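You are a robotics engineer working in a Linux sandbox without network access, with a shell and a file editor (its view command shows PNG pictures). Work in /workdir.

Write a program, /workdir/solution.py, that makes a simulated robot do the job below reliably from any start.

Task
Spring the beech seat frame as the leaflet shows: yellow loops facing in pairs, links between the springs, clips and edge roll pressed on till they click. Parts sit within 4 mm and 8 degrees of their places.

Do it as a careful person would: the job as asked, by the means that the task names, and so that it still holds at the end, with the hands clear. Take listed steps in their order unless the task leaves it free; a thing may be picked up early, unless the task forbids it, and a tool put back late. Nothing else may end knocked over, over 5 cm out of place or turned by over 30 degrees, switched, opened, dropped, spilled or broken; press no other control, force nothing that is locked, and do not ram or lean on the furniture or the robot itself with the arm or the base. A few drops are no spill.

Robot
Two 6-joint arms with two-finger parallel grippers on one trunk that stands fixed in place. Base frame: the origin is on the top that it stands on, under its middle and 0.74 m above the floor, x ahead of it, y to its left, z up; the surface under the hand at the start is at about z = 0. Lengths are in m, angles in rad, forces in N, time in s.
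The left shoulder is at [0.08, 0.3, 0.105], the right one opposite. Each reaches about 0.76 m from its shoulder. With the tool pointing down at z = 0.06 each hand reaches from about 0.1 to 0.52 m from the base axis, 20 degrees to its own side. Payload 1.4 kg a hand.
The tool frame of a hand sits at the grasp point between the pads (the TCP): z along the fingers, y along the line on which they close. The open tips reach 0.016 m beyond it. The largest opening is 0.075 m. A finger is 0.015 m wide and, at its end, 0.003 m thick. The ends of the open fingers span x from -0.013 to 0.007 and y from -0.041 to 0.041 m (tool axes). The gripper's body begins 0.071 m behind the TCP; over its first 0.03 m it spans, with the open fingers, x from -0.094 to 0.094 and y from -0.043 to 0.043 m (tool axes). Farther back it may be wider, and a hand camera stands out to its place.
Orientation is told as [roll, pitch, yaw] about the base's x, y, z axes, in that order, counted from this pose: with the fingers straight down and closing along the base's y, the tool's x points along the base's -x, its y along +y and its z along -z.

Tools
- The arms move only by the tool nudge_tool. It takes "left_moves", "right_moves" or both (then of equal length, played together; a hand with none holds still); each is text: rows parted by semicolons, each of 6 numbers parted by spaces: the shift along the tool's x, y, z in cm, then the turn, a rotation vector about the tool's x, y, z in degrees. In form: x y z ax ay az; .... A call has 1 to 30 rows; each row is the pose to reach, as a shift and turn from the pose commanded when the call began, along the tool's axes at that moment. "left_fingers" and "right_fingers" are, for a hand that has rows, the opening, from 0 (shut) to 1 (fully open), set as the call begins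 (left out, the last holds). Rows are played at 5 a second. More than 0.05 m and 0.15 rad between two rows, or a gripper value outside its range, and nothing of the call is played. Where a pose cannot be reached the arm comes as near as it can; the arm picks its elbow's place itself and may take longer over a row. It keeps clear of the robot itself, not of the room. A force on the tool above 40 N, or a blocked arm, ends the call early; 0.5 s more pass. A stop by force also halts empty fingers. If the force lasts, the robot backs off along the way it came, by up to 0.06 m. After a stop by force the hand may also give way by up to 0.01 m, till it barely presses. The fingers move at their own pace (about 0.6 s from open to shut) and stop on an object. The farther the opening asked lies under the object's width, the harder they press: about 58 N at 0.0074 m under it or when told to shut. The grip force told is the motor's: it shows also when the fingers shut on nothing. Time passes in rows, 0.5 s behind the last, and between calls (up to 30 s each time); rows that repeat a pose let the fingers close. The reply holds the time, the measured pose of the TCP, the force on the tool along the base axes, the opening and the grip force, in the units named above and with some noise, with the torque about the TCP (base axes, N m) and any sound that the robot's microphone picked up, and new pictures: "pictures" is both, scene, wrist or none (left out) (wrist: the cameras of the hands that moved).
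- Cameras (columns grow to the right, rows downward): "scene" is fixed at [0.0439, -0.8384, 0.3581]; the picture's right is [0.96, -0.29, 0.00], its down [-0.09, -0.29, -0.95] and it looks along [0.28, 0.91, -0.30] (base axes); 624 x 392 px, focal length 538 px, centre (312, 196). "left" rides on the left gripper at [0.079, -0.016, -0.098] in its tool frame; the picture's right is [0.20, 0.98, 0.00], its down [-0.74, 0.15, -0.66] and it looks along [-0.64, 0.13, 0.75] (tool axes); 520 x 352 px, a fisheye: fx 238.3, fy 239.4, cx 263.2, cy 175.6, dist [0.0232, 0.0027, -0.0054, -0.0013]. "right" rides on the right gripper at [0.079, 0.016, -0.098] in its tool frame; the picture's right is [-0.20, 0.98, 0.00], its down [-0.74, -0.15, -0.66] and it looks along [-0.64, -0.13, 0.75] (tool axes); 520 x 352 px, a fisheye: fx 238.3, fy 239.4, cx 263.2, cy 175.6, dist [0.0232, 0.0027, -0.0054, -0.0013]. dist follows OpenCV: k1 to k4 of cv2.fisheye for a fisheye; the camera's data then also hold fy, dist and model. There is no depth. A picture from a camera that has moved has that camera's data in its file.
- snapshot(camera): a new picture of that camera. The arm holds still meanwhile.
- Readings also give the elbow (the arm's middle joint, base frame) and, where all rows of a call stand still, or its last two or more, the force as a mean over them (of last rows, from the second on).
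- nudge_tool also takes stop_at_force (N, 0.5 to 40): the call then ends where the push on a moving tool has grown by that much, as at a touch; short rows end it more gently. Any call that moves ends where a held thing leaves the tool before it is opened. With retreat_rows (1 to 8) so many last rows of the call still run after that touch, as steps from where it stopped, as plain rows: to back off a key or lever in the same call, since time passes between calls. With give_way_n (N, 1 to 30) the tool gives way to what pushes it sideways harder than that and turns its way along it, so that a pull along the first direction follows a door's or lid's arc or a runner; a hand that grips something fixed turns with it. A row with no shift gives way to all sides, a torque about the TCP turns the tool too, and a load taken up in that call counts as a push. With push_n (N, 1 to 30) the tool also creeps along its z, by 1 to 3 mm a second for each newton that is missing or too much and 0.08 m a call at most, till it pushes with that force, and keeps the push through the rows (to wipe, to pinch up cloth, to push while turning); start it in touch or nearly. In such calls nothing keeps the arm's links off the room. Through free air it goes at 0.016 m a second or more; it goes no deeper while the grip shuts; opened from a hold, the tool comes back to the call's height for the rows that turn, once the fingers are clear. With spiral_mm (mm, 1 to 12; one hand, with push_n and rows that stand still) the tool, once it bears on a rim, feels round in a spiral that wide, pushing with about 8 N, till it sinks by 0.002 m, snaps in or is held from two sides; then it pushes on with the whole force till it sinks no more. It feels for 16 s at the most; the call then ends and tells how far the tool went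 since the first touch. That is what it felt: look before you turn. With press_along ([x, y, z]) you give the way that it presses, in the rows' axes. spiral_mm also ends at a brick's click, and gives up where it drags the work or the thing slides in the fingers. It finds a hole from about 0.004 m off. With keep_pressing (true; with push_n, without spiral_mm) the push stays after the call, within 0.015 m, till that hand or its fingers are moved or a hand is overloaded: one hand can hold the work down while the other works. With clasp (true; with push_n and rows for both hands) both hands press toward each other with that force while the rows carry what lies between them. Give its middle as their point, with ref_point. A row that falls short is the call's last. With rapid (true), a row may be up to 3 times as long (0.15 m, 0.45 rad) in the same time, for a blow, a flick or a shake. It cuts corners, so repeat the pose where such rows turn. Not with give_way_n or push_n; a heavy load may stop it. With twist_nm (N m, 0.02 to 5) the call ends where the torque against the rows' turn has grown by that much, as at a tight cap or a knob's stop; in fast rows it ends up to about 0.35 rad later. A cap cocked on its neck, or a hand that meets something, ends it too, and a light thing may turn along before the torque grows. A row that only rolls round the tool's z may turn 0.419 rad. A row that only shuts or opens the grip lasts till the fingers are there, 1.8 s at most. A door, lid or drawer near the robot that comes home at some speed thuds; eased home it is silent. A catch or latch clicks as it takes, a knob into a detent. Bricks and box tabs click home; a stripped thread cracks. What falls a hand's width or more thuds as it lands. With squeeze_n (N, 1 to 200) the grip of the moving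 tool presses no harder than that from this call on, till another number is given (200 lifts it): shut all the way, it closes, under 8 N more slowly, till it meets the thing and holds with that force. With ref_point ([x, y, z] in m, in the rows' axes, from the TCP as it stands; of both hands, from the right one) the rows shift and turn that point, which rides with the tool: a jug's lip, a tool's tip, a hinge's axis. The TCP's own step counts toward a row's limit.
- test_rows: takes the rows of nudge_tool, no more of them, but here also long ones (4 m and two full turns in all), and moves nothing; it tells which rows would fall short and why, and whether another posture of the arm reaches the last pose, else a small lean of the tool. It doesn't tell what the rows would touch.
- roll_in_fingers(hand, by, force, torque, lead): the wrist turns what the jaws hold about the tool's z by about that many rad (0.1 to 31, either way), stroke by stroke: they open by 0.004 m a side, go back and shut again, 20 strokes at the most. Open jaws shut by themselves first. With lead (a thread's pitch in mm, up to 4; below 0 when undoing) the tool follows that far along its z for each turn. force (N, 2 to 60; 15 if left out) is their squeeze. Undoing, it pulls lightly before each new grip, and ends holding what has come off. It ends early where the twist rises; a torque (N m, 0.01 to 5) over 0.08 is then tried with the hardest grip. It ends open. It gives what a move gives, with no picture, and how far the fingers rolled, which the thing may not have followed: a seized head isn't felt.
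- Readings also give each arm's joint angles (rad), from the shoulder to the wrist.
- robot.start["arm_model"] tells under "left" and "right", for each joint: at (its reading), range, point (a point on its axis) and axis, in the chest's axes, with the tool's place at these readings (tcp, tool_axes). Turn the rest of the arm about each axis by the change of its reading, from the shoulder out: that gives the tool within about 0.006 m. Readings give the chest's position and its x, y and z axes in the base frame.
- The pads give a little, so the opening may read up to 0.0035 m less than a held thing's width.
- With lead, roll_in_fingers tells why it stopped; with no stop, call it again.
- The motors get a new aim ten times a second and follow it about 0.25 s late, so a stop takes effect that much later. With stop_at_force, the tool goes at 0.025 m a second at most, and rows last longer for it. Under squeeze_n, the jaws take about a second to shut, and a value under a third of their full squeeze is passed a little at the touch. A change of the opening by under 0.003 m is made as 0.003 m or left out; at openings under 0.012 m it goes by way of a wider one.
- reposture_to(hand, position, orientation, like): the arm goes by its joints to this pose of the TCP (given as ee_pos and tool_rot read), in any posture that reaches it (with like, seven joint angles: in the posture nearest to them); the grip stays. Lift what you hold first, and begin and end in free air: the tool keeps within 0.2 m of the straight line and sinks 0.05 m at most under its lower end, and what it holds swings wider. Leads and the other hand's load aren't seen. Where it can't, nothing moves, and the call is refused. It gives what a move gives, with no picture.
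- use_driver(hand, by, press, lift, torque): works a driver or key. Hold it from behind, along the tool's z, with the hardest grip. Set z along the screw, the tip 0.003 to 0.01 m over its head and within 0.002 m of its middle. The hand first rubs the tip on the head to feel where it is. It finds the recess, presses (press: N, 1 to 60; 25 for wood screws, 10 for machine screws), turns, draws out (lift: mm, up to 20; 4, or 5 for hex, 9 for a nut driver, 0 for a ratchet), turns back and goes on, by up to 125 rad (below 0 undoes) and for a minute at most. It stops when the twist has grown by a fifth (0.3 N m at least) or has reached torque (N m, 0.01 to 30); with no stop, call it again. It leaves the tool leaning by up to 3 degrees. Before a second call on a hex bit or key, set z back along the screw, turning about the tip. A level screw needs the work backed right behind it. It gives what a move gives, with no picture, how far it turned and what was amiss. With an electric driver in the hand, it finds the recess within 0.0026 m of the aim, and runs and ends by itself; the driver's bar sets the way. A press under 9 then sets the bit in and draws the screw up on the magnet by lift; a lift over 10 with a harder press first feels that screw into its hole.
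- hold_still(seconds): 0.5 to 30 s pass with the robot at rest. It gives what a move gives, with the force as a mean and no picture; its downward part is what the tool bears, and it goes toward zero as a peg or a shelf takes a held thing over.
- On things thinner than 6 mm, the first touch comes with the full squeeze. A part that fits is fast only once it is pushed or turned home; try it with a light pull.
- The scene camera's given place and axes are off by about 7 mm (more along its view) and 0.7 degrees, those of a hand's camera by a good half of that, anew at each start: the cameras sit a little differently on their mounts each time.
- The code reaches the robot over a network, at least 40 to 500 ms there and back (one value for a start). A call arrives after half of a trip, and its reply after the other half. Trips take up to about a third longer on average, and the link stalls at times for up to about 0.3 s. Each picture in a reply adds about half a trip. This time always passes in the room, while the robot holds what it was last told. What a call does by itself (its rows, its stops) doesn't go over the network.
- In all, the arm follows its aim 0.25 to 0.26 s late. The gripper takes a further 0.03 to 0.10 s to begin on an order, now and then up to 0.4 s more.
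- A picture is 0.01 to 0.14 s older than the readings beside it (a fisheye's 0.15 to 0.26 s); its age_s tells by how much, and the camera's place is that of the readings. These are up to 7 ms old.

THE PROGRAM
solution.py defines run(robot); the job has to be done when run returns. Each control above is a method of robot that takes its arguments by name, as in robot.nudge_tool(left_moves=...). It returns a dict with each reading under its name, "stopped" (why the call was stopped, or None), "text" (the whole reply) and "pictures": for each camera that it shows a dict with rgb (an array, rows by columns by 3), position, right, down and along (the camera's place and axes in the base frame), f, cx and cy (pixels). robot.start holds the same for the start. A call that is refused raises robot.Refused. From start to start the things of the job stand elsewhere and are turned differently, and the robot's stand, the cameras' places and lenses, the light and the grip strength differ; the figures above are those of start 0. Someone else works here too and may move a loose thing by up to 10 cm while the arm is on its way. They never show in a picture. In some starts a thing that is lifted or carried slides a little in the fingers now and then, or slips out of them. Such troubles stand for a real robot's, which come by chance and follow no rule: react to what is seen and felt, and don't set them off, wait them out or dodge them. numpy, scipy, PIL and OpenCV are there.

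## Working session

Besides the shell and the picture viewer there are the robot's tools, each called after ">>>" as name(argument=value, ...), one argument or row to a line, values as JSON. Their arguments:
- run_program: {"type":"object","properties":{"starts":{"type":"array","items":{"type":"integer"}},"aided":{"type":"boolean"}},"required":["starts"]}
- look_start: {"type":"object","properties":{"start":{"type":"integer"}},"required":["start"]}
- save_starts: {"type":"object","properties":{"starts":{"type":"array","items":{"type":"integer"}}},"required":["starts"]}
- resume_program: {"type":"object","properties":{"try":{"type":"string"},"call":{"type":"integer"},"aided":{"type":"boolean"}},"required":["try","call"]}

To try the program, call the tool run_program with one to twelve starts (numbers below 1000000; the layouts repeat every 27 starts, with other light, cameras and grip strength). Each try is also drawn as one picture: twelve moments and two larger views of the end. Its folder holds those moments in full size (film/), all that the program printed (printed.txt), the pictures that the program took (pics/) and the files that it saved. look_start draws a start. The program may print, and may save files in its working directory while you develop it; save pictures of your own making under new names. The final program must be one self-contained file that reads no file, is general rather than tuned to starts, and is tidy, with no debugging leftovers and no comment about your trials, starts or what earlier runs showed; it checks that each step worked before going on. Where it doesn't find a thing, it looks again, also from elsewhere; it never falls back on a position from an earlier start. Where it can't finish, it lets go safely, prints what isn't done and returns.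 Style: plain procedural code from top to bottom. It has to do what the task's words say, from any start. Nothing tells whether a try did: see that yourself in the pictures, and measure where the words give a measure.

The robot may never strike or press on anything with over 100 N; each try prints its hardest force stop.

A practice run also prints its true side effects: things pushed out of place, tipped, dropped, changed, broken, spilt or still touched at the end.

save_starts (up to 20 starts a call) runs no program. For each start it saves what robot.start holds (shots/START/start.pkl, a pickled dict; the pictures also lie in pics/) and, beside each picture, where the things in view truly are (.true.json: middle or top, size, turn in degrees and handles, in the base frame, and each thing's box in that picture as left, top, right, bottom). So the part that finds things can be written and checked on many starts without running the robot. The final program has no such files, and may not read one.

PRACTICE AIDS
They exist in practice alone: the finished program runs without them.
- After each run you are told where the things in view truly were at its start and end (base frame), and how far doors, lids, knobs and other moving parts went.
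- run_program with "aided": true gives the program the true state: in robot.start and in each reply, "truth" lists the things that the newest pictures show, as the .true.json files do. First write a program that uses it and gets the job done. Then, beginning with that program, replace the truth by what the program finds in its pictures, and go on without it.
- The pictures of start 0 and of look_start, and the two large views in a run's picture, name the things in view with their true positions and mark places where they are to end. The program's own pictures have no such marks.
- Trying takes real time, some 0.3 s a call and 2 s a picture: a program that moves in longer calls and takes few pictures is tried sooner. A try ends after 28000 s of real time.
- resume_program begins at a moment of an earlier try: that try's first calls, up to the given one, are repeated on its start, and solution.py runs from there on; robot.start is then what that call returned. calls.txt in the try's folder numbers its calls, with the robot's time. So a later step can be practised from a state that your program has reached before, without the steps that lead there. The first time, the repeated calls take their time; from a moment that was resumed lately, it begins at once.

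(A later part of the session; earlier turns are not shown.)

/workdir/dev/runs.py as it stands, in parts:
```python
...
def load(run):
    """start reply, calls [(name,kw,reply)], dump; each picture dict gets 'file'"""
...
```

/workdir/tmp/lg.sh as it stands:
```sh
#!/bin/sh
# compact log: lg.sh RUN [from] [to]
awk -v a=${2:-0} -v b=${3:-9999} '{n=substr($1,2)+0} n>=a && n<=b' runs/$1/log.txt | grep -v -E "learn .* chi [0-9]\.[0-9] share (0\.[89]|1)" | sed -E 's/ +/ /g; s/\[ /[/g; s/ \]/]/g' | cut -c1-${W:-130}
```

>>> run_program(
  starts=[65,53,40,69,70,71,72,73,76,77,78,79],
)

```text
start 65: the program ran to its end; ended at 965 s after 387 calls; force stops 0; side effects: none; picture: runs/033_start65/film.png
truly, at the start (base frame, m): beech seat frame middle [0.32, 0.029, 0.022], turned 82.0 degrees; zigzag spring middle [0.259, 0.396, 0.01], turned -6.0 degrees; zigzag spring middle [0.332, 0.361, 0.01], turned 0.0 degrees; zigzag spring middle [0.405, 0.337, 0.01], turned 4.0 degrees; zigzag spring middle [0.5, 0.362, 0.01], turned 4.0 degrees; spring link middle [0.352, -0.304, 0.01], turned -113.0 degrees; spring link middle [0.559, -0.319, 0.01], turned -77.0 degrees; spring link middle [0.55, -0.175, 0.01], turned -99.0 degrees; spring link middle [0.468, -0.337, 0.01], turned -124.0 degrees; spring clip middle [0.205, -0.294, 0.019], turned -95.0 degrees; spring clip middle [0.201, -0.34, 0.019], turned -95.0 degrees; spring clip middle [0.198, -0.386, 0.019], turned -95.0 degrees; spring clip middle [0.194, -0.431, 0.019], turned -95.0 degrees; spring clip middle [0.261, -0.298, 0.019], turned -95.0 degrees; spring clip middle [0.257, -0.344, 0.019], turned -95.0 degrees; spring clip middle [0.254, -0.39, 0.019], turned -95.0 degrees
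truly, at the end (base frame, m): beech seat frame middle [0.32, 0.029, 0.022], turned 82.0 degrees; zigzag spring middle [0.315, 0.06, 0.038], turned 82.0 degrees; zigzag spring middle [0.323, 0.12, 0.038], turned -98.0 degrees; zigzag spring middle [0.298, -0.064, 0.038], turned 83.0 degrees; zigzag spring middle [0.306, -0.002, 0.038], turned -97.0 degrees; spring link middle [0.302, -0.033, 0.048], turned -98.0 degrees; spring link middle [0.286, 0.032, 0.048], turned -97.0 degrees; spring link middle [0.336, 0.026, 0.048], turned -97.0 degrees; spring link middle [0.32, 0.09, 0.048], turned -98.0 degrees; spring clip middle [0.213, 0.137, 0.031], turned -98.0 degrees; spring clip middle [0.205, 0.075, 0.031], turned 83.0 degrees; spring clip middle [0.189, -0.048, 0.031], turned 83.0 degrees; spring clip middle [0.432, 0.107, 0.031], turned 82.0 degrees; spring clip middle [0.415, -0.016, 0.031], turned -98.0 degrees; spring clip middle [0.424, 0.046, 0.031], turned -98.0 degrees; spring clip middle [0.197, 0.014, 0.031], turned 83.0 degrees

start 53: the program ran to its end; ended at 1274 s after 443 calls; force stops 0; side effects: none; picture: runs/033_start53/film.png
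truly, at the start (base frame, m): beech seat frame middle [0.309, 0.076, 0.022], turned -84.0 degrees; zigzag spring middle [0.199, 0.403, 0.01], turned -5.0 degrees; zigzag spring middle [0.284, 0.4, 0.01], turned 4.0 degrees; zigzag spring middle [0.356, 0.434, 0.01], turned 2.0 degrees; zigzag spring middle [0.439, 0.406, 0.01], turned 7.0 degrees; spring link middle [0.343, -0.262, 0.01], turned -84.0 degrees; spring link middle [0.367, -0.363, 0.01], turned -59.0 degrees; spring link middle [0.437, -0.249, 0.01], turned -78.0 degrees; spring link middle [0.497, -0.303, 0.01], turned -85.0 degrees; spring clip middle [0.165, -0.273, 0.019], turned -69.0 degrees; spring clip middle [0.182, -0.316, 0.019], turned -69.0 degrees; spring clip middle [0.198, -0.359, 0.019], turned -69.0 degrees; spring clip middle [0.215, -0.402, 0.019], turned -69.0 degrees; spring clip middle [0.217, -0.253, 0.019], turned -69.0 degrees; spring clip middle [0.252, -0.286, 0.019], turned -50.0 degrees; spring clip middle [0.251, -0.338, 0.019], turned -69.0 degrees
truly, at the end (base frame, m): beech seat frame middle [0.309, 0.076, 0.022], turned -84.0 degrees; zigzag spring middle [0.317, 0.105, 0.038], turned 95.0 degrees; zigzag spring middle [0.328, -0.014, 0.038], turned 96.0 degrees; zigzag spring middle [0.308, 0.168, 0.038], turned -84.0 degrees; zigzag spring middle [0.322, 0.047, 0.038], turned -84.0 degrees; spring link middle [0.313, 0.136, 0.048], turned 97.0 degrees; spring link middle [0.295, 0.074, 0.048], turned 96.0 degrees; spring link middle [0.326, 0.017, 0.048], turned 95.0 degrees; spring link middle [0.343, 0.08, 0.048], turned 95.0 degrees; spring clip middle [0.425, 0.119, 0.031], turned 95.0 degrees; spring clip middle [0.206, 0.096, 0.031], turned 96.0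 degrees; spring clip middle [0.199, 0.158, 0.031], turned 96.0 degrees; spring clip middle [0.212, 0.035, 0.031], turned -84.0 degrees; spring clip middle [0.419, 0.18, 0.031], turned -85.0 degrees; spring clip middle [0.431, 0.057, 0.031], turned -85.0 degrees; spring clip middle [0.438, -0.005, 0.031], turned -84.0 degrees

start 40: the program ran to its end; ended at 1185 s after 468 calls; force stops 0; side effects: none; picture: runs/033_start40/film.png
truly, at the start (base frame, m): beech seat frame middle [0.39, 0.144, 0.022], turned -87.0 degrees; zigzag spring middle [0.243, 0.443, 0.01], turned -11.0 degrees; zigzag spring middle [0.347, 0.491, 0.01], turned 5.0 degrees; zigzag spring middle [0.425, 0.509, 0.01], turned 1.0 degrees; zigzag spring middle [0.51, 0.475, 0.01], turned -5.0 degrees; spring link middle [0.413, -0.193, 0.01], turned -86.0 degrees; spring link middle [0.551, -0.275, 0.01], turned -107.0 degrees; spring link middle [0.591, -0.144, 0.01], turned -117.0 degrees; spring link middle [0.459, -0.329, 0.01], turned 88.0 degrees; spring clip middle [0.3, -0.201, 0.019], turned -97.0 degrees; spring clip middle [0.294, -0.246, 0.019], turned -97.0 degrees; spring clip middle [0.289, -0.292, 0.019], turned -97.0 degrees; spring clip middle [0.283, -0.338, 0.019], turned -97.0 degrees; spring clip middle [0.356, -0.207, 0.019], turned -97.0 degrees; spring clip middle [0.35, -0.253, 0.019], turned -97.0 degrees; spring clip middle [0.345, -0.299, 0.019], turned -97.0 degrees
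truly, at the end (base frame, m): beech seat frame middle [0.39, 0.144, 0.022], turned -87.0 degrees; zigzag spring middle [0.401, 0.115, 0.038], turned -86.0 degrees; zigzag spring middle [0.395, 0.237, 0.038], turned -86.0 degrees; zigzag spring middle [0.397, 0.174, 0.038], turned 93.0 degrees; zigzag spring middle [0.405, 0.054, 0.038], turned 93.0 degrees; spring link middle [0.402, 0.085, 0.048], turned -86.0 degrees; spring link middle [0.396, 0.205, 0.048], turned -87.0 degrees; spring link middle [0.424, 0.146, 0.048], turned -86.0 degrees; spring link middle [0.376, 0.143, 0.048], turned -87.0 degrees; spring clip middle [0.512, 0.12, 0.031], turned -87.0 degrees; spring clip middle [0.508, 0.182, 0.031], turned -87.0 degrees; spring clip middle [0.296, 0.045, 0.031], turned -87.0 degrees; spring clip middle [0.288, 0.169, 0.031], turned 94.0 degrees; spring clip middle [0.284, 0.231, 0.031], turned -87.0 degrees; spring clip middle [0.504, 0.244, 0.031], turned -87.0 degrees; spring clip middle [0.292, 0.107, 0.031], turned -87.0 degrees

start 69: the program ran to its end; ended at 1070 s after 411 calls; force stops 0; side effects: none; picture: runs/033_start69/film.png
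truly, at the start (base frame, m): beech seat frame middle [0.304, 0.156, 0.022], turned 5.0 degrees; zigzag spring middle [0.163, 0.454, 0.01], turned 6.0 degrees; zigzag spring middle [0.288, 0.489, 0.01], turned -6.0 degrees; zigzag spring middle [0.394, 0.46, 0.01], turned -6.0 degrees; zigzag spring middle [0.515, 0.47, 0.01], turned -27.0 degrees; spring link middle [0.428, -0.199, 0.01], turned -34.0 degrees; spring link middle [0.414, -0.287, 0.01], turned -129.0 degrees; spring link middle [0.506, -0.079, 0.01], turned -91.0 degrees; spring link middle [0.498, -0.188, 0.01], turned -75.0 degrees; spring clip middle [0.275, -0.186, 0.019], turned -110.0 degrees; spring clip middle [0.26, -0.229, 0.019], turned -110.0 degrees; spring clip middle [0.244, -0.272, 0.019], turned -110.0 degrees; spring clip middle [0.228, -0.315, 0.019], turned -110.0 degrees; spring clip middle [0.328, -0.205, 0.019], turned -110.0 degrees; spring clip middle [0.312, -0.248, 0.019], turned -110.0 degrees; spring clip middle [0.297, -0.291, 0.019], turned -110.0 degrees
truly, at the end (base frame, m): beech seat frame middle [0.304, 0.156, 0.022], turned 5.0 degrees; zigzag spring middle [0.272, 0.164, 0.038], turned -175.0 degrees; zigzag spring middle [0.333, 0.169, 0.038], turned 5.0 degrees; zigzag spring middle [0.21, 0.158, 0.038], turned 5.0 degrees; zigzag spring middle [0.396, 0.174, 0.038], turned -175.0 degrees; spring link middle [0.304, 0.142, 0.048], turned 5.0 degrees; spring link middle [0.241, 0.162, 0.048], turned 5.0 degrees; spring link middle [0.301, 0.192, 0.048], turned -175.0 degrees; spring link middle [0.364, 0.171, 0.048], turned -175.0 degrees; spring clip middle [0.262, 0.273, 0.031], turned -175.0 degrees; spring clip middle [0.386, 0.284, 0.031], turned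 5.0 degrees; spring clip middle [0.405, 0.064, 0.031], turned -175.0 degrees; spring clip middle [0.201, 0.268, 0.031], turned -175.0 degrees; spring clip middle [0.324, 0.279, 0.031], turned -175.0 degrees; spring clip middle [0.344, 0.059, 0.031], turned 5.0 degrees; spring clip middle [0.282, 0.054, 0.031], turned 4.0 degrees

start 70: the program ran to its end; ended at 1085 s after 436 calls; force stops 0; side effects: none; picture: runs/033_start70/film.png
truly, at the start (base frame, m): beech seat frame middle [0.423, 0.12, 0.022], turned -93.0 degrees; zigzag spring middle [0.207, 0.461, 0.01], turned -28.0 degrees; zigzag spring middle [0.355, 0.5, 0.01], turned 0.0 degrees; zigzag spring middle [0.433, 0.479, 0.01], turned -1.0 degrees; zigzag spring middle [0.526, 0.447, 0.01], turned 1.0 degrees; spring link middle [0.527, -0.196, 0.01], turned -89.0 degrees; spring link middle [0.543, -0.284, 0.01], turned -109.0 degrees; spring link middle [0.431, -0.237, 0.01], turned -82.0 degrees; spring link middle [0.598, -0.202, 0.01], turned -109.0 degrees; spring clip middle [0.273, -0.22, 0.019], turned -80.0 degrees; spring clip middle [0.281, -0.265, 0.019], turned -80.0 degrees; spring clip middle [0.288, -0.311, 0.019], turned -80.0 degrees; spring clip middle [0.296, -0.356, 0.019], turned -80.0 degrees; spring clip middle [0.328, -0.21, 0.019], turned -80.0 degrees; spring clip middle [0.336, -0.256, 0.019], turned -80.0 degrees; spring clip middle [0.344, -0.301, 0.019], turned -80.0 degrees
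truly, at the end (base frame, m): beech seat frame middle [0.423, 0.12, 0.022], turned -93.0 degrees; zigzag spring middle [0.437, 0.211, 0.038], turned -92.0 degrees; zigzag spring middle [0.433, 0.15, 0.038], turned 87.0 degrees; zigzag spring middle [0.432, 0.092, 0.038], turned -92.0 degrees; zigzag spring middle [0.428, 0.029, 0.038], turned 87.0 degrees; spring link middle [0.407, 0.122, 0.048], turned -93.0 degrees; spring link middle [0.435, 0.18, 0.048], turned 88.0 degrees; spring link middle [0.43, 0.06, 0.048], turned -93.0 degrees; spring link middle [0.457, 0.12, 0.048], turned -93.0 degrees; spring clip middle [0.327, 0.218, 0.031], turned -93.0 degrees; spring clip middle [0.544, 0.146, 0.031], turned -92.0 degrees; spring clip middle [0.547, 0.208, 0.031], turned -92.0 degrees; spring clip middle [0.324, 0.156, 0.031], turned 87.0 degrees; spring clip middle [0.318, 0.032, 0.031], turned -93.0 degrees; spring clip middle [0.539, 0.022, 0.031], turned -93.0 degrees; spring clip middle [0.321, 0.094, 0.031], turned -92.0 degrees

start 71: the program ran to its end; ended at 1170 s after 399 calls; force stops 0; side effects: none; picture: runs/033_start71/film.png
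truly, at the start (base frame, m): beech seat frame middle [0.335, 0.223, 0.022], turned -170.0 degrees; zigzag spring middle [0.246, 0.531, 0.01], turned -15.0 degrees; zigzag spring middle [0.355, 0.576, 0.01], turned 1.0 degrees; zigzag spring middle [0.419, 0.565, 0.01], turned 0.0 degrees; zigzag spring middle [0.493, 0.561, 0.01], turned -1.0 degrees; spring link middle [0.392, -0.07, 0.01], turned 107.0 degrees; spring link middle [0.409, -0.203, 0.01], turned -99.0 degrees; spring link middle [0.549, -0.106, 0.01], turned -65.0 degrees; spring link middle [0.481, -0.198, 0.01], turned -90.0 degrees; spring clip middle [0.127, -0.068, 0.019], turned -65.0 degrees; spring clip middle [0.147, -0.11, 0.019], turned -65.0 degrees; spring clip middle [0.167, -0.151, 0.019], turned -65.0 degrees; spring clip middle [0.186, -0.193, 0.019], turned -65.0 degrees; spring clip middle [0.178, -0.044, 0.019], turned -65.0 degrees; spring clip middle [0.198, -0.086, 0.019], turned -65.0 degrees; spring clip middle [0.217, -0.127, 0.019], turned -65.0 degrees
truly, at the end (base frame, m): beech seat frame middle [0.335, 0.223, 0.022], turned -170.0 degrees; zigzag spring middle [0.307, 0.207, 0.038], turned -170.0 degrees; zigzag spring middle [0.245, 0.198, 0.038], turned 10.0 degrees; zigzag spring middle [0.428, 0.23, 0.038], turned -170.0 degrees; zigzag spring middle [0.366, 0.218, 0.038], turned 10.0 degrees; spring link middle [0.397, 0.223, 0.048], turned -169.0 degrees; spring link middle [0.276, 0.203, 0.048], turned 10.0 degrees; spring link middle [0.341, 0.187, 0.048], turned 10.0 degrees; spring link middle [0.332, 0.236, 0.048], turned -170.0 degrees; spring clip middle [0.348, 0.327, 0.031], turned -170.0 degrees; spring clip middle [0.409, 0.338, 0.031],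 turned 10.0 degrees; spring clip middle [0.386, 0.11, 0.031], turned 10.0 degrees; spring clip middle [0.447, 0.12, 0.031], turned 10.0 degrees; spring clip middle [0.287, 0.316, 0.031], turned -170.0 degrees; spring clip middle [0.226, 0.306, 0.031], turned -170.0 degrees; spring clip middle [0.325, 0.099, 0.031], turned 10.0 degrees

start 72: the program ran to its end; ended at 971 s after 374 calls; force stops 0; side effects: none; picture: runs/033_start72/film.png
truly, at the start (base frame, m): beech seat frame middle [0.336, 0.138, 0.022], turned -91.0 degrees; zigzag spring middle [0.269, 0.482, 0.01], turned -4.0 degrees; zigzag spring middle [0.349, 0.482, 0.01], turned 0.0 degrees; zigzag spring middle [0.433, 0.451, 0.01], turned 0.0 degrees; zigzag spring middle [0.507, 0.444, 0.01], turned -5.0 degrees; spring link middle [0.409, -0.17, 0.01], turned -76.0 degrees; spring link middle [0.567, -0.238, 0.01], turned -82.0 degrees; spring link middle [0.535, -0.105, 0.01], turned 72.0 degrees; spring link middle [0.437, -0.337, 0.01], turned -80.0 degrees; spring clip middle [0.193, -0.172, 0.019], turned -66.0 degrees; spring clip middle [0.212, -0.214, 0.019], turned -66.0 degrees; spring clip middle [0.231, -0.256, 0.019], turned -66.0 degrees; spring clip middle [0.25, -0.298, 0.019], turned -66.0 degrees; spring clip middle [0.245, -0.149, 0.019], turned -66.0 degrees; spring clip middle [0.263, -0.191, 0.019], turned -66.0 degrees; spring clip middle [0.282, -0.233, 0.019], turned -66.0 degrees
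truly, at the end (base frame, m): beech seat frame middle [0.336, 0.138, 0.022], turned -91.0 degrees; zigzag spring middle [0.348, 0.23, 0.038], turned -91.0 degrees; zigzag spring middle [0.347, 0.168, 0.038], turned 89.0 degrees; zigzag spring middle [0.346, 0.108, 0.038], turned -91.0 degrees; zigzag spring middle [0.345, 0.045, 0.038], turned 89.0 degrees; spring link middle [0.347, 0.199, 0.048], turned -91.0 degrees; spring link middle [0.321, 0.139, 0.048], turned -91.0 degrees; spring link middle [0.372, 0.136, 0.048], turned 89.0 degrees; spring link middle [0.346, 0.076, 0.048], turned 89.0 degrees; spring clip middle [0.237, 0.232, 0.031], turned -91.0 degrees; spring clip middle [0.457, 0.167, 0.031], turned -91.0 degrees; spring clip middle [0.236, 0.17, 0.031], turned 89.0 degrees; spring clip middle [0.235, 0.108, 0.031], turned 89.0 degrees; spring clip middle [0.457, 0.229, 0.031], turned -91.0 degrees; spring clip middle [0.456, 0.105, 0.031], turned -91.0 degrees; spring clip middle [0.455, 0.043, 0.031], turned -91.0 degrees

start 73: the program ran to its end; ended at 990 s after 392 calls; force stops 0; side effects: none; picture: runs/033_start73/film.png
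truly, at the start (base frame, m): beech seat frame middle [0.397, 0.236, 0.022], turned -92.0 degrees; zigzag spring middle [0.188, 0.496, 0.01], turned 3.0 degrees; zigzag spring middle [0.329, 0.547, 0.01], turned -175.0 degrees; zigzag spring middle [0.403, 0.575, 0.01], turned -1.0 degrees; zigzag spring middle [0.516, 0.563, 0.01], turned -1.0 degrees; spring link middle [0.377, -0.111, 0.01], turned -95.0 degrees; spring link middle [0.446, -0.175, 0.01], turned -92.0 degrees; spring link middle [0.553, -0.106, 0.01], turned -79.0 degrees; spring link middle [0.421, -0.257, 0.01], turned 150.0 degrees; spring clip middle [0.217, -0.101, 0.019], turned -83.0 degrees; spring clip middle [0.222, -0.147, 0.019], turned -83.0 degrees; spring clip middle [0.228, -0.192, 0.019], turned -83.0 degrees; spring clip middle [0.233, -0.238, 0.019], turned -83.0 degrees; spring clip middle [0.273, -0.094, 0.019], turned -83.0 degrees; spring clip middle [0.278, -0.14, 0.019], turned -83.0 degrees; spring clip middle [0.284, -0.186, 0.019], turned -83.0 degrees
truly, at the end (base frame, m): beech seat frame middle [0.397, 0.236, 0.022], turned -92.0 degrees; zigzag spring middle [0.405, 0.205, 0.038], turned -93.0 degrees; zigzag spring middle [0.41, 0.328, 0.038], turned -92.0 degrees; zigzag spring middle [0.403, 0.144, 0.038], turned 88.0 degrees; zigzag spring middle [0.409, 0.266, 0.038], turned 87.0 degrees; spring link middle [0.41, 0.298, 0.048], turned 88.0 degrees; spring link middle [0.404, 0.174, 0.048], turned -92.0 degrees; spring link middle [0.432, 0.234, 0.048], turned -93.0 degrees; spring link middle [0.382, 0.237, 0.048], turned -92.0 degrees; spring clip middle [0.518, 0.263, 0.031], turned -92.0 degrees; spring clip middle [0.516, 0.201, 0.031], turned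 -92.0 degrees; spring clip middle [0.298, 0.27, 0.031], turned -92.0 degrees; spring clip middle [0.514, 0.139, 0.031], turned -92.0 degrees; spring clip middle [0.521, 0.325, 0.031], turned -92.0 degrees; spring clip middle [0.296, 0.208, 0.031], turned 88.0 degrees; spring clip middle [0.3, 0.332, 0.031], turned 88.0 degrees

start 76: the program ran to its end; ended at 1521 s after 619 calls; force stops 1, the hardest at 40 N; side effects: none; picture: runs/033_start76/film.png
truly, at the start (base frame, m): beech seat frame middle [0.359, 0.123, 0.022], turned -96.0 degrees; zigzag spring middle [0.178, 0.459, 0.01], turned 12.0 degrees; zigzag spring middle [0.331, 0.478, 0.01], turned -14.0 degrees; zigzag spring middle [0.428, 0.507, 0.01], turned -3.0 degrees; zigzag spring middle [0.505, 0.491, 0.01], turned 4.0 degrees; spring link middle [0.407, -0.148, 0.01], turned -25.0 degrees; spring link middle [0.392, -0.285, 0.01], turned -91.0 degrees; spring link middle [0.556, -0.185, 0.01], turned -60.0 degrees; spring link middle [0.483, -0.295, 0.01], turned -110.0 degrees; spring clip middle [0.213, -0.16, 0.019], turned -79.0 degrees; spring clip middle [0.222, -0.205, 0.019], turned -79.0 degrees; spring clip middle [0.231, -0.25, 0.019], turned -79.0 degrees; spring clip middle [0.24, -0.295, 0.019], turned -79.0 degrees; spring clip middle [0.267, -0.149, 0.019], turned -79.0 degrees; spring clip middle [0.276, -0.194, 0.019], turned -79.0 degrees; spring clip middle [0.286, -0.239, 0.019], turned -79.0 degrees
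truly, at the end (base frame, m): beech seat frame middle [0.359, 0.123, 0.022], turned -96.0 degrees; zigzag spring middle [0.378, 0.214, 0.038], turned -96.0 degrees; zigzag spring middle [0.36, 0.029, 0.038], turned 84.0 degrees; zigzag spring middle [0.365, 0.092, 0.038], turned -95.0 degrees; zigzag spring middle [0.37, 0.15, 0.038], turned 84.0 degrees; spring link middle [0.374, 0.182, 0.048], turned -97.0 degrees; spring link middle [0.362, 0.061, 0.048], turned 86.0 degrees; spring link middle [0.393, 0.12, 0.048], turned 84.0 degrees; spring link middle [0.344, 0.122, 0.048], turned -96.0 degrees; spring clip middle [0.269, 0.226, 0.031], turned -95.0 degrees; spring clip middle [0.482, 0.142, 0.031], turned -96.0 degrees; spring clip middle [0.262, 0.164, 0.031], turned -96.0 degrees; spring clip middle [0.256, 0.102, 0.031], turned 85.0 degrees; spring clip middle [0.488, 0.204, 0.031], turned -96.0 degrees; spring clip middle [0.476, 0.081, 0.031], turned -96.0 degrees; spring clip middle [0.47, 0.019, 0.031], turned -96.0 degrees
Not done: a clip or the edge roll is in its place but has not been heard to click.

start 77: the program ran to its end; ended at 1030 s after 383 calls; force stops 0; side effects: none; picture: runs/033_start77/film.png
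truly, at the start (base frame, m): beech seat frame middle [0.308, 0.186, 0.022], turned -80.0 degrees; zigzag spring middle [0.253, 0.502, 0.01], turned 7.0 degrees; zigzag spring middle [0.348, 0.507, 0.01], turned -1.0 degrees; zigzag spring middle [0.426, 0.536, 0.01], turned -1.0 degrees; zigzag spring middle [0.498, 0.55, 0.01], turned 0.0 degrees; spring link middle [0.351, -0.108, 0.01], turned -72.0 degrees; spring link middle [0.392, -0.24, 0.01], turned -55.0 degrees; spring link middle [0.594, -0.121, 0.01], turned -116.0 degrees; spring link middle [0.512, -0.169, 0.01], turned -75.0 degrees; spring clip middle [0.153, -0.125, 0.019], turned -60.0 degrees; spring clip middle [0.176, -0.165, 0.019], turned -60.0 degrees; spring clip middle [0.199, -0.204, 0.019], turned -60.0 degrees; spring clip middle [0.222, -0.244, 0.019], turned -60.0 degrees; spring clip middle [0.201, -0.097, 0.019], turned -60.0 degrees; spring clip middle [0.224, -0.137, 0.019], turned -60.0 degrees; spring clip middle [0.248, -0.176, 0.019], turned -60.0 degrees
truly, at the end (base frame, m): beech seat frame middle [0.308, 0.186, 0.022], turned -80.0 degrees; zigzag spring middle [0.302, 0.279, 0.038], turned -80.0 degrees; zigzag spring middle [0.324, 0.157, 0.038], turned -80.0 degrees; zigzag spring middle [0.313, 0.217, 0.038], turned 100.0 degrees; zigzag spring middle [0.336, 0.098, 0.038], turned 100.0 degrees; spring link middle [0.307, 0.248, 0.048], turned -79.0 degrees; spring link middle [0.33, 0.128, 0.048], turned 100.0 degrees; spring link middle [0.343, 0.191, 0.048], turned -80.0 degrees; spring link middle [0.296, 0.183, 0.048], turned -80.0 degrees; spring clip middle [0.432, 0.177, 0.031], turned 101.0 degrees; spring clip middle [0.193, 0.26, 0.031], turned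 -80.0 degrees; spring clip middle [0.443, 0.116, 0.031], turned -80.0 degrees; spring clip middle [0.204, 0.199, 0.031], turned 101.0 degrees; spring clip middle [0.41, 0.299, 0.031], turned -80.0 degrees; spring clip middle [0.421, 0.238, 0.031], turned -80.0 degrees; spring clip middle [0.226, 0.077, 0.031], turned -79.0 degrees

start 78: the program did not end by itself; ended at 935 s after 373 calls; force stops 0; side effects: none; picture: runs/033_start78/film.png
truly, at the start (base frame, m): beech seat frame middle [0.348, 0.24, 0.022], turned -90.0 degrees; zigzag spring middle [0.178, 0.573, 0.01], turned 0.0 degrees; zigzag spring middle [0.265, 0.59, 0.01], turned -5.0 degrees; zigzag spring middle [0.396, 0.553, 0.01], turned -20.0 degrees; zigzag spring middle [0.508, 0.605, 0.01], turned -1.0 degrees; spring link middle [0.373, -0.067, 0.01], turned -102.0 degrees; spring link middle [0.423, -0.194, 0.01], turned -61.0 degrees; spring link middle [0.522, -0.032, 0.01], turned -94.0 degrees; spring link middle [0.542, -0.2, 0.01], turned -109.0 degrees; spring clip middle [0.194, -0.104, 0.019], turned -79.0 degrees; spring clip middle [0.203, -0.149, 0.019], turned -79.0 degrees; spring clip middle [0.212, -0.194, 0.019], turned -79.0 degrees; spring clip middle [0.22, -0.239, 0.019], turned -79.0 degrees; spring clip middle [0.249, -0.093, 0.019], turned -79.0 degrees; spring clip middle [0.258, -0.138, 0.019], turned -79.0 degrees; spring clip middle [0.267, -0.183, 0.019], turned -79.0 degrees
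truly, at the end (base frame, m): beech seat frame middle [0.348, 0.24, 0.022], turned -90.0 degrees; zigzag spring middle [0.358, 0.333, 0.038], turned -90.0 degrees; zigzag spring middle [0.357, 0.209, 0.038], turned -90.0 degrees; zigzag spring middle [0.357, 0.149, 0.038], turned 90.0 degrees; zigzag spring middle [0.358, 0.27, 0.038], turned 90.0 degrees; spring link middle [0.358, 0.302, 0.048], turned 89.0 degrees; spring link middle [0.383, 0.24, 0.048], turned -90.0 degrees; spring link middle [0.356, 0.178, 0.048], turned -90.0 degrees; spring link middle [0.333, 0.24, 0.048], turned -90.0 degrees; spring clip middle [0.468, 0.334, 0.031], turned -90.0 degrees; spring clip middle [0.247, 0.209, 0.031], turned 90.0 degrees; spring clip middle [0.468, 0.272, 0.031], turned -90.0 degrees; spring clip middle [0.468, 0.148, 0.031], turned -90.0 degrees; spring clip middle [0.247, 0.333, 0.031], turned 90.0 degrees; spring clip middle [0.247, 0.271, 0.031], turned 90.0 degrees; spring clip middle [0.468, 0.21, 0.031], turned -90.0 degrees

start 79: the program ran to its end; ended at 1321 s after 489 calls; force stops 0; side effects: none; picture: runs/033_start79/film.png
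truly, at the start (base frame, m): beech seat frame middle [0.416, 0.112, 0.022], turned -85.0 degrees; zigzag spring middle [0.262, 0.439, 0.01], turned 5.0 degrees; zigzag spring middle [0.353, 0.42, 0.01], turned 1.0 degrees; zigzag spring middle [0.431, 0.439, 0.01], turned -2.0 degrees; zigzag spring middle [0.549, 0.439, 0.01], turned 4.0 degrees; spring link middle [0.433, -0.222, 0.01], turned -80.0 degrees; spring link middle [0.413, -0.342, 0.01], turned -113.0 degrees; spring link middle [0.591, -0.218, 0.01], turned -93.0 degrees; spring link middle [0.526, -0.254, 0.01], turned 75.0 degrees; spring clip middle [0.262, -0.241, 0.019], turned -83.0 degrees; spring clip middle [0.268, -0.286, 0.019], turned -83.0 degrees; spring clip middle [0.273, -0.332, 0.019], turned -83.0 degrees; spring clip middle [0.278, -0.378, 0.019], turned -83.0 degrees; spring clip middle [0.318, -0.234, 0.019], turned -83.0 degrees; spring clip middle [0.323, -0.28, 0.019], turned -83.0 degrees; spring clip middle [0.329, -0.326, 0.019], turned -83.0 degrees
truly, at the end (base frame, m): beech seat frame middle [0.416, 0.112, 0.022], turned -85.0 degrees; zigzag spring middle [0.428, 0.083, 0.038], turned -85.0 degrees; zigzag spring middle [0.418, 0.205, 0.038], turned -85.0 degrees; zigzag spring middle [0.424, 0.142, 0.038], turned 94.0 degrees; zigzag spring middle [0.433, 0.021, 0.038], turned 95.0 degrees; spring link middle [0.421, 0.173, 0.048], turned 95.0 degrees; spring link middle [0.431, 0.051, 0.048], turned -86.0 degrees; spring link middle [0.45, 0.114, 0.048], turned -85.0 degrees; spring link middle [0.401, 0.109, 0.048], turned 95.0 degrees; spring clip middle [0.538, 0.091, 0.031], turned -85.0 degrees; spring clip middle [0.528, 0.215, 0.031], turned -85.0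 degrees; spring clip middle [0.324, 0.011, 0.031], turned -85.0 degrees; spring clip middle [0.314, 0.135, 0.031], turned -85.0 degrees; spring clip middle [0.533, 0.153, 0.031], turned -85.0 degrees; spring clip middle [0.319, 0.073, 0.031], turned -85.0 degrees; spring clip middle [0.309, 0.197, 0.031], turned 95.0 degrees
```

```bash
cd /workdir; ls -la runs/033_start78; cat runs/033_start78/printed.txt; tail -12 runs/033_start78/log.txt | cut -c1-200; tail -4 runs/033_start78/calls.txt | cut -c1-250
```

```text
total 18012
drwxr-xr-x   4 agent agent     4096 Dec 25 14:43 .
drwxr-xr-x 154 agent agent     4096 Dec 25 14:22 ..
-rw-r--r--   1 agent agent 16721514 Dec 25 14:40 calls.pkl
-rw-r--r--   1 agent agent     8285 Jan  1  1970 calls.txt
drwxr-xr-x   2 agent agent     4096 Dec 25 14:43 film
-rw-r--r--   1 agent agent  1574271 Jan  1  1970 film.png
-rw-r--r--   1 agent agent    16942 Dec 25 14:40 log.txt
drwxr-xr-x   2 agent agent    12288 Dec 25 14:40 pics
-rw-r--r--   1 agent agent        0 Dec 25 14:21 printed.txt
-rw-r--r--   1 agent agent    80372 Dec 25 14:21 solution.py
[362] held (0.92, 107, [-0.0, -0.2, -0.1, 1.9, -3.2, 0.2])
[362] ALIGN depth 7.9 [-1.2  0.7  4.1  1.5 -5.5  2. ] [0. 0.]
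[364] PRESS 22 [0.66, 0.35, 20.62] z 53.6
[365] TEXT ['heard: snap'] None
[365] PRESS 29 [1.87, -0.76, 25.0] z 50.8
[366] EASED [1.1, -1.1, 4.2] z 53.6
[368] FIND frame
[372] learn left chi 0.8 share 0.87 204
[372] relocate 0.78 31 [ 0.3  0.6 -0.   2.1  2.4 -1.3]
[372] relocate 0.93 56 [ 0.5  0.4  0.2  5.8  1.4 -1.3]
[372] relocate 0.75 21 [-0.1 -0.3 -0.1 -1.5 -4.5 -3. ]
[372] relocate 0.9 65 [-0.2  0.   0.5  0.2  0.3 -1.1]
370 925.7 s reposture_to
371 931.4 s nudge_tool
372 931.5 s snapshot
373 935.2 s nudge_tool
```

```bash
cd /workdir && grep -E "=====|FAILED|NOT HOME|STUCK|BLOCKED|NOT THERE|heard|stopped|AGAIN|REOPENED|LOST|SLID|force" runs/033_start76/log.txt | sed -E 's/ +/ /g; s/\[ /[/g; s/ \]/]/g' | cut -c1-170 | awk '{n=substr($1,2)+0} n>100' | head -90
```

```text
[113] ===== clip left cost 1.9 True width 0.032 lean 25 at [-0. -0.] [0.214 -0.206 -2.954] [-0.031 0.1103] 
[126] TEXT ['heard: snap'] None
[129] ===== clip left cost 1.8 True width 0.032 lean 25 at [-0. -0.] [0.268 -0.197 -2.956] [0.031 0.1103] 
[142] TEXT ['heard: snap'] None
[145] ===== clip left cost 1.5 True width 0.032 lean 15 at [-0. -0.] [0.259 -0.152 -2.957] [-0.093 0.1103] 
[162] TEXT ['heard: snap'] None
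[165] ===== clip right cost 1.3 True width 0.032 lean 20 at [0. 0.] [0.222 -0.252 -2.953] [-0.031 -0.1103] 
[182] TEXT ['heard: snap'] None
[185] TEXT ['stops so far: 1, the hardest at 40 N', 'stopped in row 2 (right hand): the force on the tool passed its limit at 40 N (the readings are from after the stop);
[185] ===== clip right cost 1.1 True width 0.016 lean 25 at [0. -0.] [0.278 -0.238 -2.95] [0.093 0.1103] 
[198] TEXT ['heard: snap', 'stops so far: 1, the hardest at 40 N'] None
[201] ===== clip left cost 1.0 True width 0.032 lean 15 at [-0. -0.] [0.208 -0.159 -2.942] [-0.093 -0.1103] 
[218] TEXT ['heard: snap', 'stops so far: 1, the hardest at 40 N'] None
[220] TEXT ['heard: pop', 'stops so far: 1, the hardest at 40 N'] None
[222] NOT HOME
[222] ===== clip left cost 0.0 True width 0.016 lean -0 at [0. -0.] [0.267 0.225 3.06] [-0.093 -0.1103] 
[236] ===== clip right cost 0.2 True width 0.016 lean -10 at [0. -0.] [0.232 -0.295 -2.943] [0.031 -0.1103] 
[251] TEXT ['heard: snap', 'stops so far: 1, the hardest at 40 N'] None
[254] ===== clip right cost 0.0 True width 0.016 lean 5 at [0. -0.] [0.286 -0.284 -2.947] [0.093 -0.1103] 
[268] TEXT ['heard: snap', 'stops so far: 1, the hardest at 40 N'] None
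[271] AGAIN [0.031 -0.1103] left 0.0
[285] AGAIN [-0.031 -0.1103] left 0.0
[298] AGAIN [-0.031 0.1103] left 0.3507119088496547
[308] TEXT ['stops so far: 2, the hardest at 40 N', 'stopped in row 4 (left hand): the arm was blocked; the commanded pose is now the measured one'] stopped in row 4 (lef
[311] AGAIN [-0.093 -0.1103] left 0.0
[324] AGAIN [0.093 -0.1103] left 0.0
[337] AGAIN [0.093 0.1103] left 0.676927599526019
[346] TEXT ['stops so far: 3, the hardest at 40 N', 'stopped in row 4 (left hand): the arm was blocked; the commanded pose is now the measured one'] stopped in row 4 (lef
[349] AGAIN [0.031 0.1103] left 0.38077177473338575
[358] TEXT ['stops so far: 4, the hardest at 40 N', 'stopped in row 4 (left hand): the arm was blocked; the commanded pose is now the measured one'] stopped in row 4 (lef
[361] AGAIN [-0.093 0.1103] left 0.16923189988150475
[371] TEXT ['stops so far: 5, the hardest at 40 N', 'stopped in row 4 (left hand): the arm was blocked; the commanded pose is now the measured one'] stopped in row 4 (lef
[381] ===== link left cost 2.0 True width 0.018 lean 30 at [-0. 0.] [0.402 -0.149 -0.446] [-0.062 0.] 
[396] ===== link right cost 0.4 True width 0.018 lean 15 at [0. -0.] [0.386 -0.287 1.558] [0.062 0.] 
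[419] ===== link right cost 2.0 True width 0.018 lean 30 at [-0. 0.] [0.551 -0.187 -1.047] [0. 0.0245] 
[437] NOT HOME
[437] ===== link left cost 0.2 True width 0.018 lean 10 at [0. -0.] [0.387 0.117 1.475] [0. 0.0245] 
[454] ===== link right cost 1.1 True width 0.018 lean 25 at [-0. 0.] [0.478 -0.297 1.216] [0. -0.0245] 
[482] ===== edge roll right cost 0.4 True width 0.025 lean 15 at [0. -0.] [0.375 -0.088 3.122] [0. -0.146] 
[494] TEXT ['heard: snap', 'stops so far: 5, the hardest at 40 N'] None
[502] AGAIN [0.031 -0.1103] left 0.0
[513] AGAIN [-0.031 -0.1103] left 0.0
[526] AGAIN [-0.031 0.1103] left 0.38077177473338575
[536] TEXT ['stops so far: 6, the hardest at 40 N', 'stopped in row 4 (left hand): the arm was blocked; the commanded pose is now the measured one'] stopped in row 4 (lef
[539] AGAIN [-0.093 -0.1103] left 0.04230797497037619
[552] AGAIN [0.093 -0.1103] left 0.0
[565] AGAIN [0.093 0.1103] left 0.676927599526019
[574] TEXT ['stops so far: 7, the hardest at 40 N', 'stopped in row 4 (left hand): the arm was blocked; the commanded pose is now the measured one'] stopped in row 4 (lef
[577] AGAIN [0.031 0.1103] left 0.38077177473338575
[587] TEXT ['stops so far: 8, the hardest at 40 N', 'stopped in row 4 (left hand): the arm was blocked; the commanded pose is now the measured one'] stopped in row 4 (lef
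[590] AGAIN [-0.093 0.1103] left 0.16923189988150475
[600] TEXT ['stops so far: 9, the hardest at 40 N', 'stopped in row 4 (left hand): the arm was blocked; the commanded pose is now the measured one'] stopped in row 4 (lef
[603] AGAIN [0. -0.146] left 0.0
```

```bash
cd /workdir && for d in runs/033*; do echo $d $(stat -c '%y' $d/solution.py $d/calls.pkl $d | cut -c12-19) $(stat -c %s $d/calls.pkl); done; tail -3 runs/033_start77/calls.txt; python3 - <<'E'
import pickle
s,C,D=pickle.load(open('/workdir/runs/033_start78/calls.pkl','rb'))
print(len(C), list(D.keys()))
print(C[-1][0], {k:str(v)[:80] for k,v in C[-1][1].items()}); print(C[-1][2]['text'])
E
df -h /workdir | tail -1; du -sh runs; free -m | head -2; ps aux | head -20
```

```text
runs/033_start40 14:21:38 14:47:17 14:48:09 42431284
runs/033_start53 14:21:09 14:49:13 14:50:02 42333602
runs/033_start65 14:21:06 14:44:02 14:44:45 38500957
runs/033_start69 14:21:33 14:45:02 14:45:54 37311091
runs/033_start70 14:21:39 14:45:59 14:46:53 39452421
runs/033_start71 14:21:34 14:45:44 14:46:48 34388172
runs/033_start72 14:22:03 14:43:31 14:44:20 35149636
runs/033_start73 14:22:07 14:43:49 14:44:37 34795302
runs/033_start76 14:21:59 14:56:23 14:57:31 45312069
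runs/033_start77 14:21:07 14:43:57 14:44:42 33522194
runs/033_start78 14:21:05 14:40:39 14:43:41 16721514
runs/033_start79 14:22:08 14:50:04 14:50:56 45792680
381 1023.5 s nudge_tool
382 1023.8 s snapshot
383 1030.3 s nudge_tool
/dev/vda        252G  7.4G   74G  10% /
5.5G	runs
               total        used        free      shared  buff/cache   available
Mem:            3984         407        3167          13         650        3577
USER       PID %CPU %MEM    VSZ   RSS TTY      STAT START   TIME COMMAND
root         1  0.5  0.3  67352 14548 ?        S<Ll 06:25   2:42 /process_api --firecracker-init --addr 0.0.0.0:2024 --max-ws-buffer-size 32768 --block-local-connections --log-vsock-port 5002 --control-vsock-port 5001 --listen-vsock-port 2024 --tcp-readiness-only --auth-required
root         2  0.0  0.0      0     0 ?        S    06:25   0:00 [kthreadd]
root         3  0.0  0.0      0     0 ?        S    06:25   0:00 [pool_workqueue_release]
root         4  0.0  0.0      0     0 ?        I<   06:25   0:00 [kworker/R-rcu_gp]
root         5  0.0  0.0      0     0 ?        I<   06:25   0:00 [kworker/R-sync_wq]
root         6  0.0  0.0      0     0 ?        I<   06:25   0:00 [kworker/R-kvfree_rcu_reclaim]
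root         7  0.0  0.0      0     0 ?        I<   06:25   0:00 [kworker/R-slub_flushwq]
root         8  0.0  0.0      0     0 ?        I<   06:25   0:00 [kworker/R-netns]
root        10  0.0  0.0      0     0 ?        I<   06:25   0:00 [kworker/0:0H-kblockd]
root        13  0.0  0.0      0     0 ?        I<   06:25   0:00 [kworker/R-mm_percpu_wq]
root        14  0.0  0.0      0     0 ?        S    06:25   0:00 [ksoftirqd/0]
root        15  0.0  0.0      0     0 ?        I    06:25   0:04 [rcu_preempt]
root        16  0.0  0.0      0     0 ?        S    06:25   0:00 [rcu_exp_par_gp_kthread_worker/0]
root        17  0.0  0.0      0     0 ?        S    06:25   0:00 [rcu_exp_gp_kthread_worker]
root        18  0.0  0.0      0     0 ?        S    06:25   0:00 [migration/0]
root        19  0.0  0.0      0     0 ?        I<   06:25   0:00 [kworker/R-vmap_drain]
root        20  0.0  0.0      0     0 ?        I<   06:25   0:00 [kworker/R-vmap_drain_helpers]
root        21  0.0  0.0      0     0 ?        S    06:25   0:00 [cpuhp/0]
root        22  0.0  0.0      0     0 ?        S    06:25   0:00 [cpuhp/1]Traceback (most recent call last):
  File "<stdin>", line 2, in <module>
EOFError: Ran out of input
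```

```bash
cd /workdir && W=200 sh tmp/lg.sh 033_start76 176 236 | grep -v learn; grep "^\[185\] TEXT" runs/033_start76/log.txt; sed -n '180,186p;216,222p' runs/033_start76/calls.txt
```

```text
[176] held (0.77, 43, [-0.3, 0.0, 0.2, 1.6, 2.7, -2.4])
[176] ALIGN depth -28.7 [0.8 2.2 42.7 9.3 -3.1 0.2] [0. 0.]
[178] held (0.66, 35, [-0.3, -0.1, 0.0, 1.5, -0.9, -1.6])
[178] ALIGN depth -0.5 [1.7 0.7 14.5 -19.7 -0.1 -0.5] [0. 0.]
[180] held (0.93, 39, [-0.5, -0.0, 0.2, 0.4, 5.9, -0.7])
[180] ALIGN depth 10.0 [0.2 0.4 4. 5.3 -2. -0.6] [1.1 0.3]
[182] TEXT ['heard: snap'] None
[182] PRESS 22 [-1.42, -3.19, 18.91] z 48.0
[183] EASED [-2.5, -7.8, 1.0] z 51.9
[184] TEXT ["right hand out of reach, approached as far as the arm can: row 1 (row 1: the arm can't take that pose from this posture; short by 0.0 m and 0.052 rad)"] None
[185] TEXT ['stops so far: 1, the hardest at 40 N', 'stopped in row 2 (right hand): the force on the tool passed its limit at 40 N (the readings are from after the stop); the commanded pose is now the
[185] ===== clip right cost 1.1 True width 0.016 lean 25 at [0. -0.] [0.278 -0.238 -2.95] [0.093 0.1103] 
[186] TEXT ['stops so far: 1, the hardest at 40 N'] None
[187] TEXT ['stops so far: 1, the hardest at 40 N'] None
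[188] TEXT ['stops so far: 1, the hardest at 40 N'] None
[189] track board 0.9 444 3
[189] relocate 1.0 51 [-0.2 0. 0.1 0.4 -3.6 -1.3]
[190] TEXT ['stops so far: 1, the hardest at 40 N'] None
[191] TEXT ['stops so far: 1, the hardest at 40 N'] None
[191] GRIP clip right off [-0.5 0. -0. -2.3 -1.8 -0.6] width 0.0149
[192] TEXT ['stops so far: 1, the hardest at 40 N'] None
[193] TEXT ['stops so far: 1, the hardest at 40 N'] None
[194] held (1.0, 36, [-0.6, 0.2, 0.2, 0.0, 13.7, 0.5])
[194] ALIGN depth -35.8 [0.2 -1.7 49.8 -8.4 -10.8 4.3] [0. 0.]
[195] TEXT ['stops so far: 1, the hardest at 40 N'] None
[196] held (0.88, 23, [-0.6, 0.2, 0.2, -0.6, 14.3, 0.4])
[196] ALIGN depth 11.5 [0.2 -0.4 2.5 -0.1 0.2 -1.] [0. 0.]
[197] TEXT ['stops so far: 1, the hardest at 40 N'] None
[198] TEXT ['heard: snap', 'stops so far: 1, the hardest at 40 N'] None
[198] PRESS 22 [-1.23, -1.17, 19.79] z 46.5
[199] TEXT ['stops so far: 1, the hardest at 40 N'] None
[199] EASED [4.5, 5.3, 6.1] z 51.9
[200] TEXT ["right hand out of reach, approached as far as the arm can: row 1 (row 1: the arm can't take that pose from this posture; short by 0.0 m and 0.07 rad)", 'stops so far: 1, the hardest at 40
[201] TEXT ['stops so far: 1, the hardest at 40 N'] None
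[201] ===== clip left cost 1.0 True width 0.032 lean 15 at [-0. -0.] [0.208 -0.159 -2.942] [-0.093 -0.1103] 
[202] TEXT ['stops so far: 1, the hardest at 40 N'] None
[203] TEXT ['stops so far: 1, the hardest at 40 N'] None
[204] TEXT ['stops so far: 1, the hardest at 40 N'] None
[205] TEXT ['stops so far: 1, the hardest at 40 N'] None
[206] TEXT ['stops so far: 1, the hardest at 40 N'] None
[207] track board 0.88 257 4
[207] relocate 1.0 58 [-0.2 0.1 0. -0.6 -1. 0.2]
[208] TEXT ['stops so far: 1, the hardest at 40 N'] None
[209] TEXT ['stops so far: 1, the hardest at 40 N'] None
[209] GRIP clip left off [0.1 -0.3 1.2 4.5 6.1 -5.5] width 0.0309
[210] TEXT ['stops so far: 1, the hardest at 40 N'] None
[211] TEXT ['stops so far: 1, the hardest at 40 N'] None
[212] held (0.92, 46, [-1.4, 0.0, 0.0, -1.4, -0.4, 1.9])
[212] ALIGN depth -33.2 [-1.4 -0.3 47.2 -2.5 9. -12.5] [0. 0.]
[213] TEXT ['stops so far: 1, the hardest at 40 N'] None
[214] held (0.86, 43, [-1.5, -0.0, -0.0, -0.7, -2.3, 1.5])
[214] ALIGN depth -0.6 [-0.5 -2.8 14.6 3.1 11.2 4.4] [0. 0.]
[215] TEXT ['stops so far: 1, the hardest at 40 N'] None
[216] held (0.88, 36, [-1.4, 0.0, -0.1, -0.8, 0.2, 1.0])
[216] ALIGN depth 8.3 [0.5 0.2 5.7 -5.6 0.1 -2.5] [-0.5 -1.6]
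[217] TEXT ['stops so far: 1, the hardest at 40 N'] None
[218] TEXT ['heard: snap', 'stops so far: 1, the hardest at 40 N'] None
[218] PRESS 22 [-0.75, -2.04, 21.17] z 50.9
[219] TEXT ['stops so far: 1, the hardest at 40 N'] None
[219] EASED [-0.6, -0.3, 4.9] z 53.3
[220] TEXT ['heard: pop', 'stops so far: 1, the hardest at 40 N'] None
[221] TEXT ['stops so far: 1, the hardest at 40 N'] None
[222] relocate 0.93 53 [-0.3 -1.1 -0.3 2.4 -37.1 36.]
[222] NOT HOME
[222] ===== clip left cost 0.0 True width 0.016 lean -0 at [0. -0.] [0.267 0.225 3.06] [-0.093 -0.1103] 
[223] TEXT ['stops so far: 1, the hardest at 40 N'] None
[224] TEXT ['stops so far: 1, the hardest at 40 N'] None
[225] TEXT ['stops so far: 1, the hardest at 40 N'] None
[226] relocate 0.83 44 [-0.3 0.4 -1. -7. -7.6 -18.2]
[227] TEXT ['stops so far: 1, the hardest at 40 N'] None
[228] TEXT ['stops so far: 1, the hardest at 40 N'] None
[228] GRIP clip left off [0.4 0.5 1.4 0.1 2.9 6.3] width 0.015
[229] TEXT ['stops so far: 1, the hardest at 40 N'] None
[229] PRESS 22 [2.41, -0.31, 21.51] z 50.5
[230] TEXT ['stops so far: 1, the hardest at 40 N'] None
[230] PRESS 29 [-0.59, -0.56, 26.48] z 50.0
[231] TEXT ['stops so far: 1, the hardest at 40 N'] None
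[231] PRESS 35 [0.9, -0.28, 30.86] z 47.3
[232] TEXT ['stops so far: 1, the hardest at 40 N'] None
[232] PRESS 41 [0.87, -0.76, 35.89] z 46.3
[233] TEXT ['stops so far: 1, the hardest at 40 N'] None
[233] EASED [-1.6, 0.3, 5.2] z 51.4
[234] TEXT ['stops so far: 1, the hardest at 40 N'] None
[235] TEXT ['stops so far: 1, the hardest at 40 N'] None
[236] relocate 0.79 42 [-0.4 -0.2 -0.7 -1.7 -6.1 1.7]
[236] ===== clip right cost 0.2 True width 0.016 lean -10 at [0. -0.] [0.232 -0.295 -2.943] [0.031 -0.1103] 
[185] TEXT ['stops so far: 1, the hardest at 40 N', 'stopped in row 2 (right hand): the force on the tool passed its limit at 40 N (the readings are from after the stop); the commanded pose is now the measured one'] stopped in row 2 (right hand): the force on the tool passed its limit at 40 N (the readings are from after the stop); the commanded pose is now the measured one
180 479.2 s snapshot
181 482.3 s nudge_tool
182 484.6 s nudge_tool
183 485.9 s nudge_tool
184 487.9 s nudge_tool
185 489.0 s nudge_tool
186 491.3 s nudge_tool
216 568.8 s snapshot
217 572.0 s nudge_tool
218 574.3 s nudge_tool
219 575.6 s nudge_tool
220 577.5 s nudge_tool
221 579.5 s nudge_tool
222 579.7 s snapshot
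```

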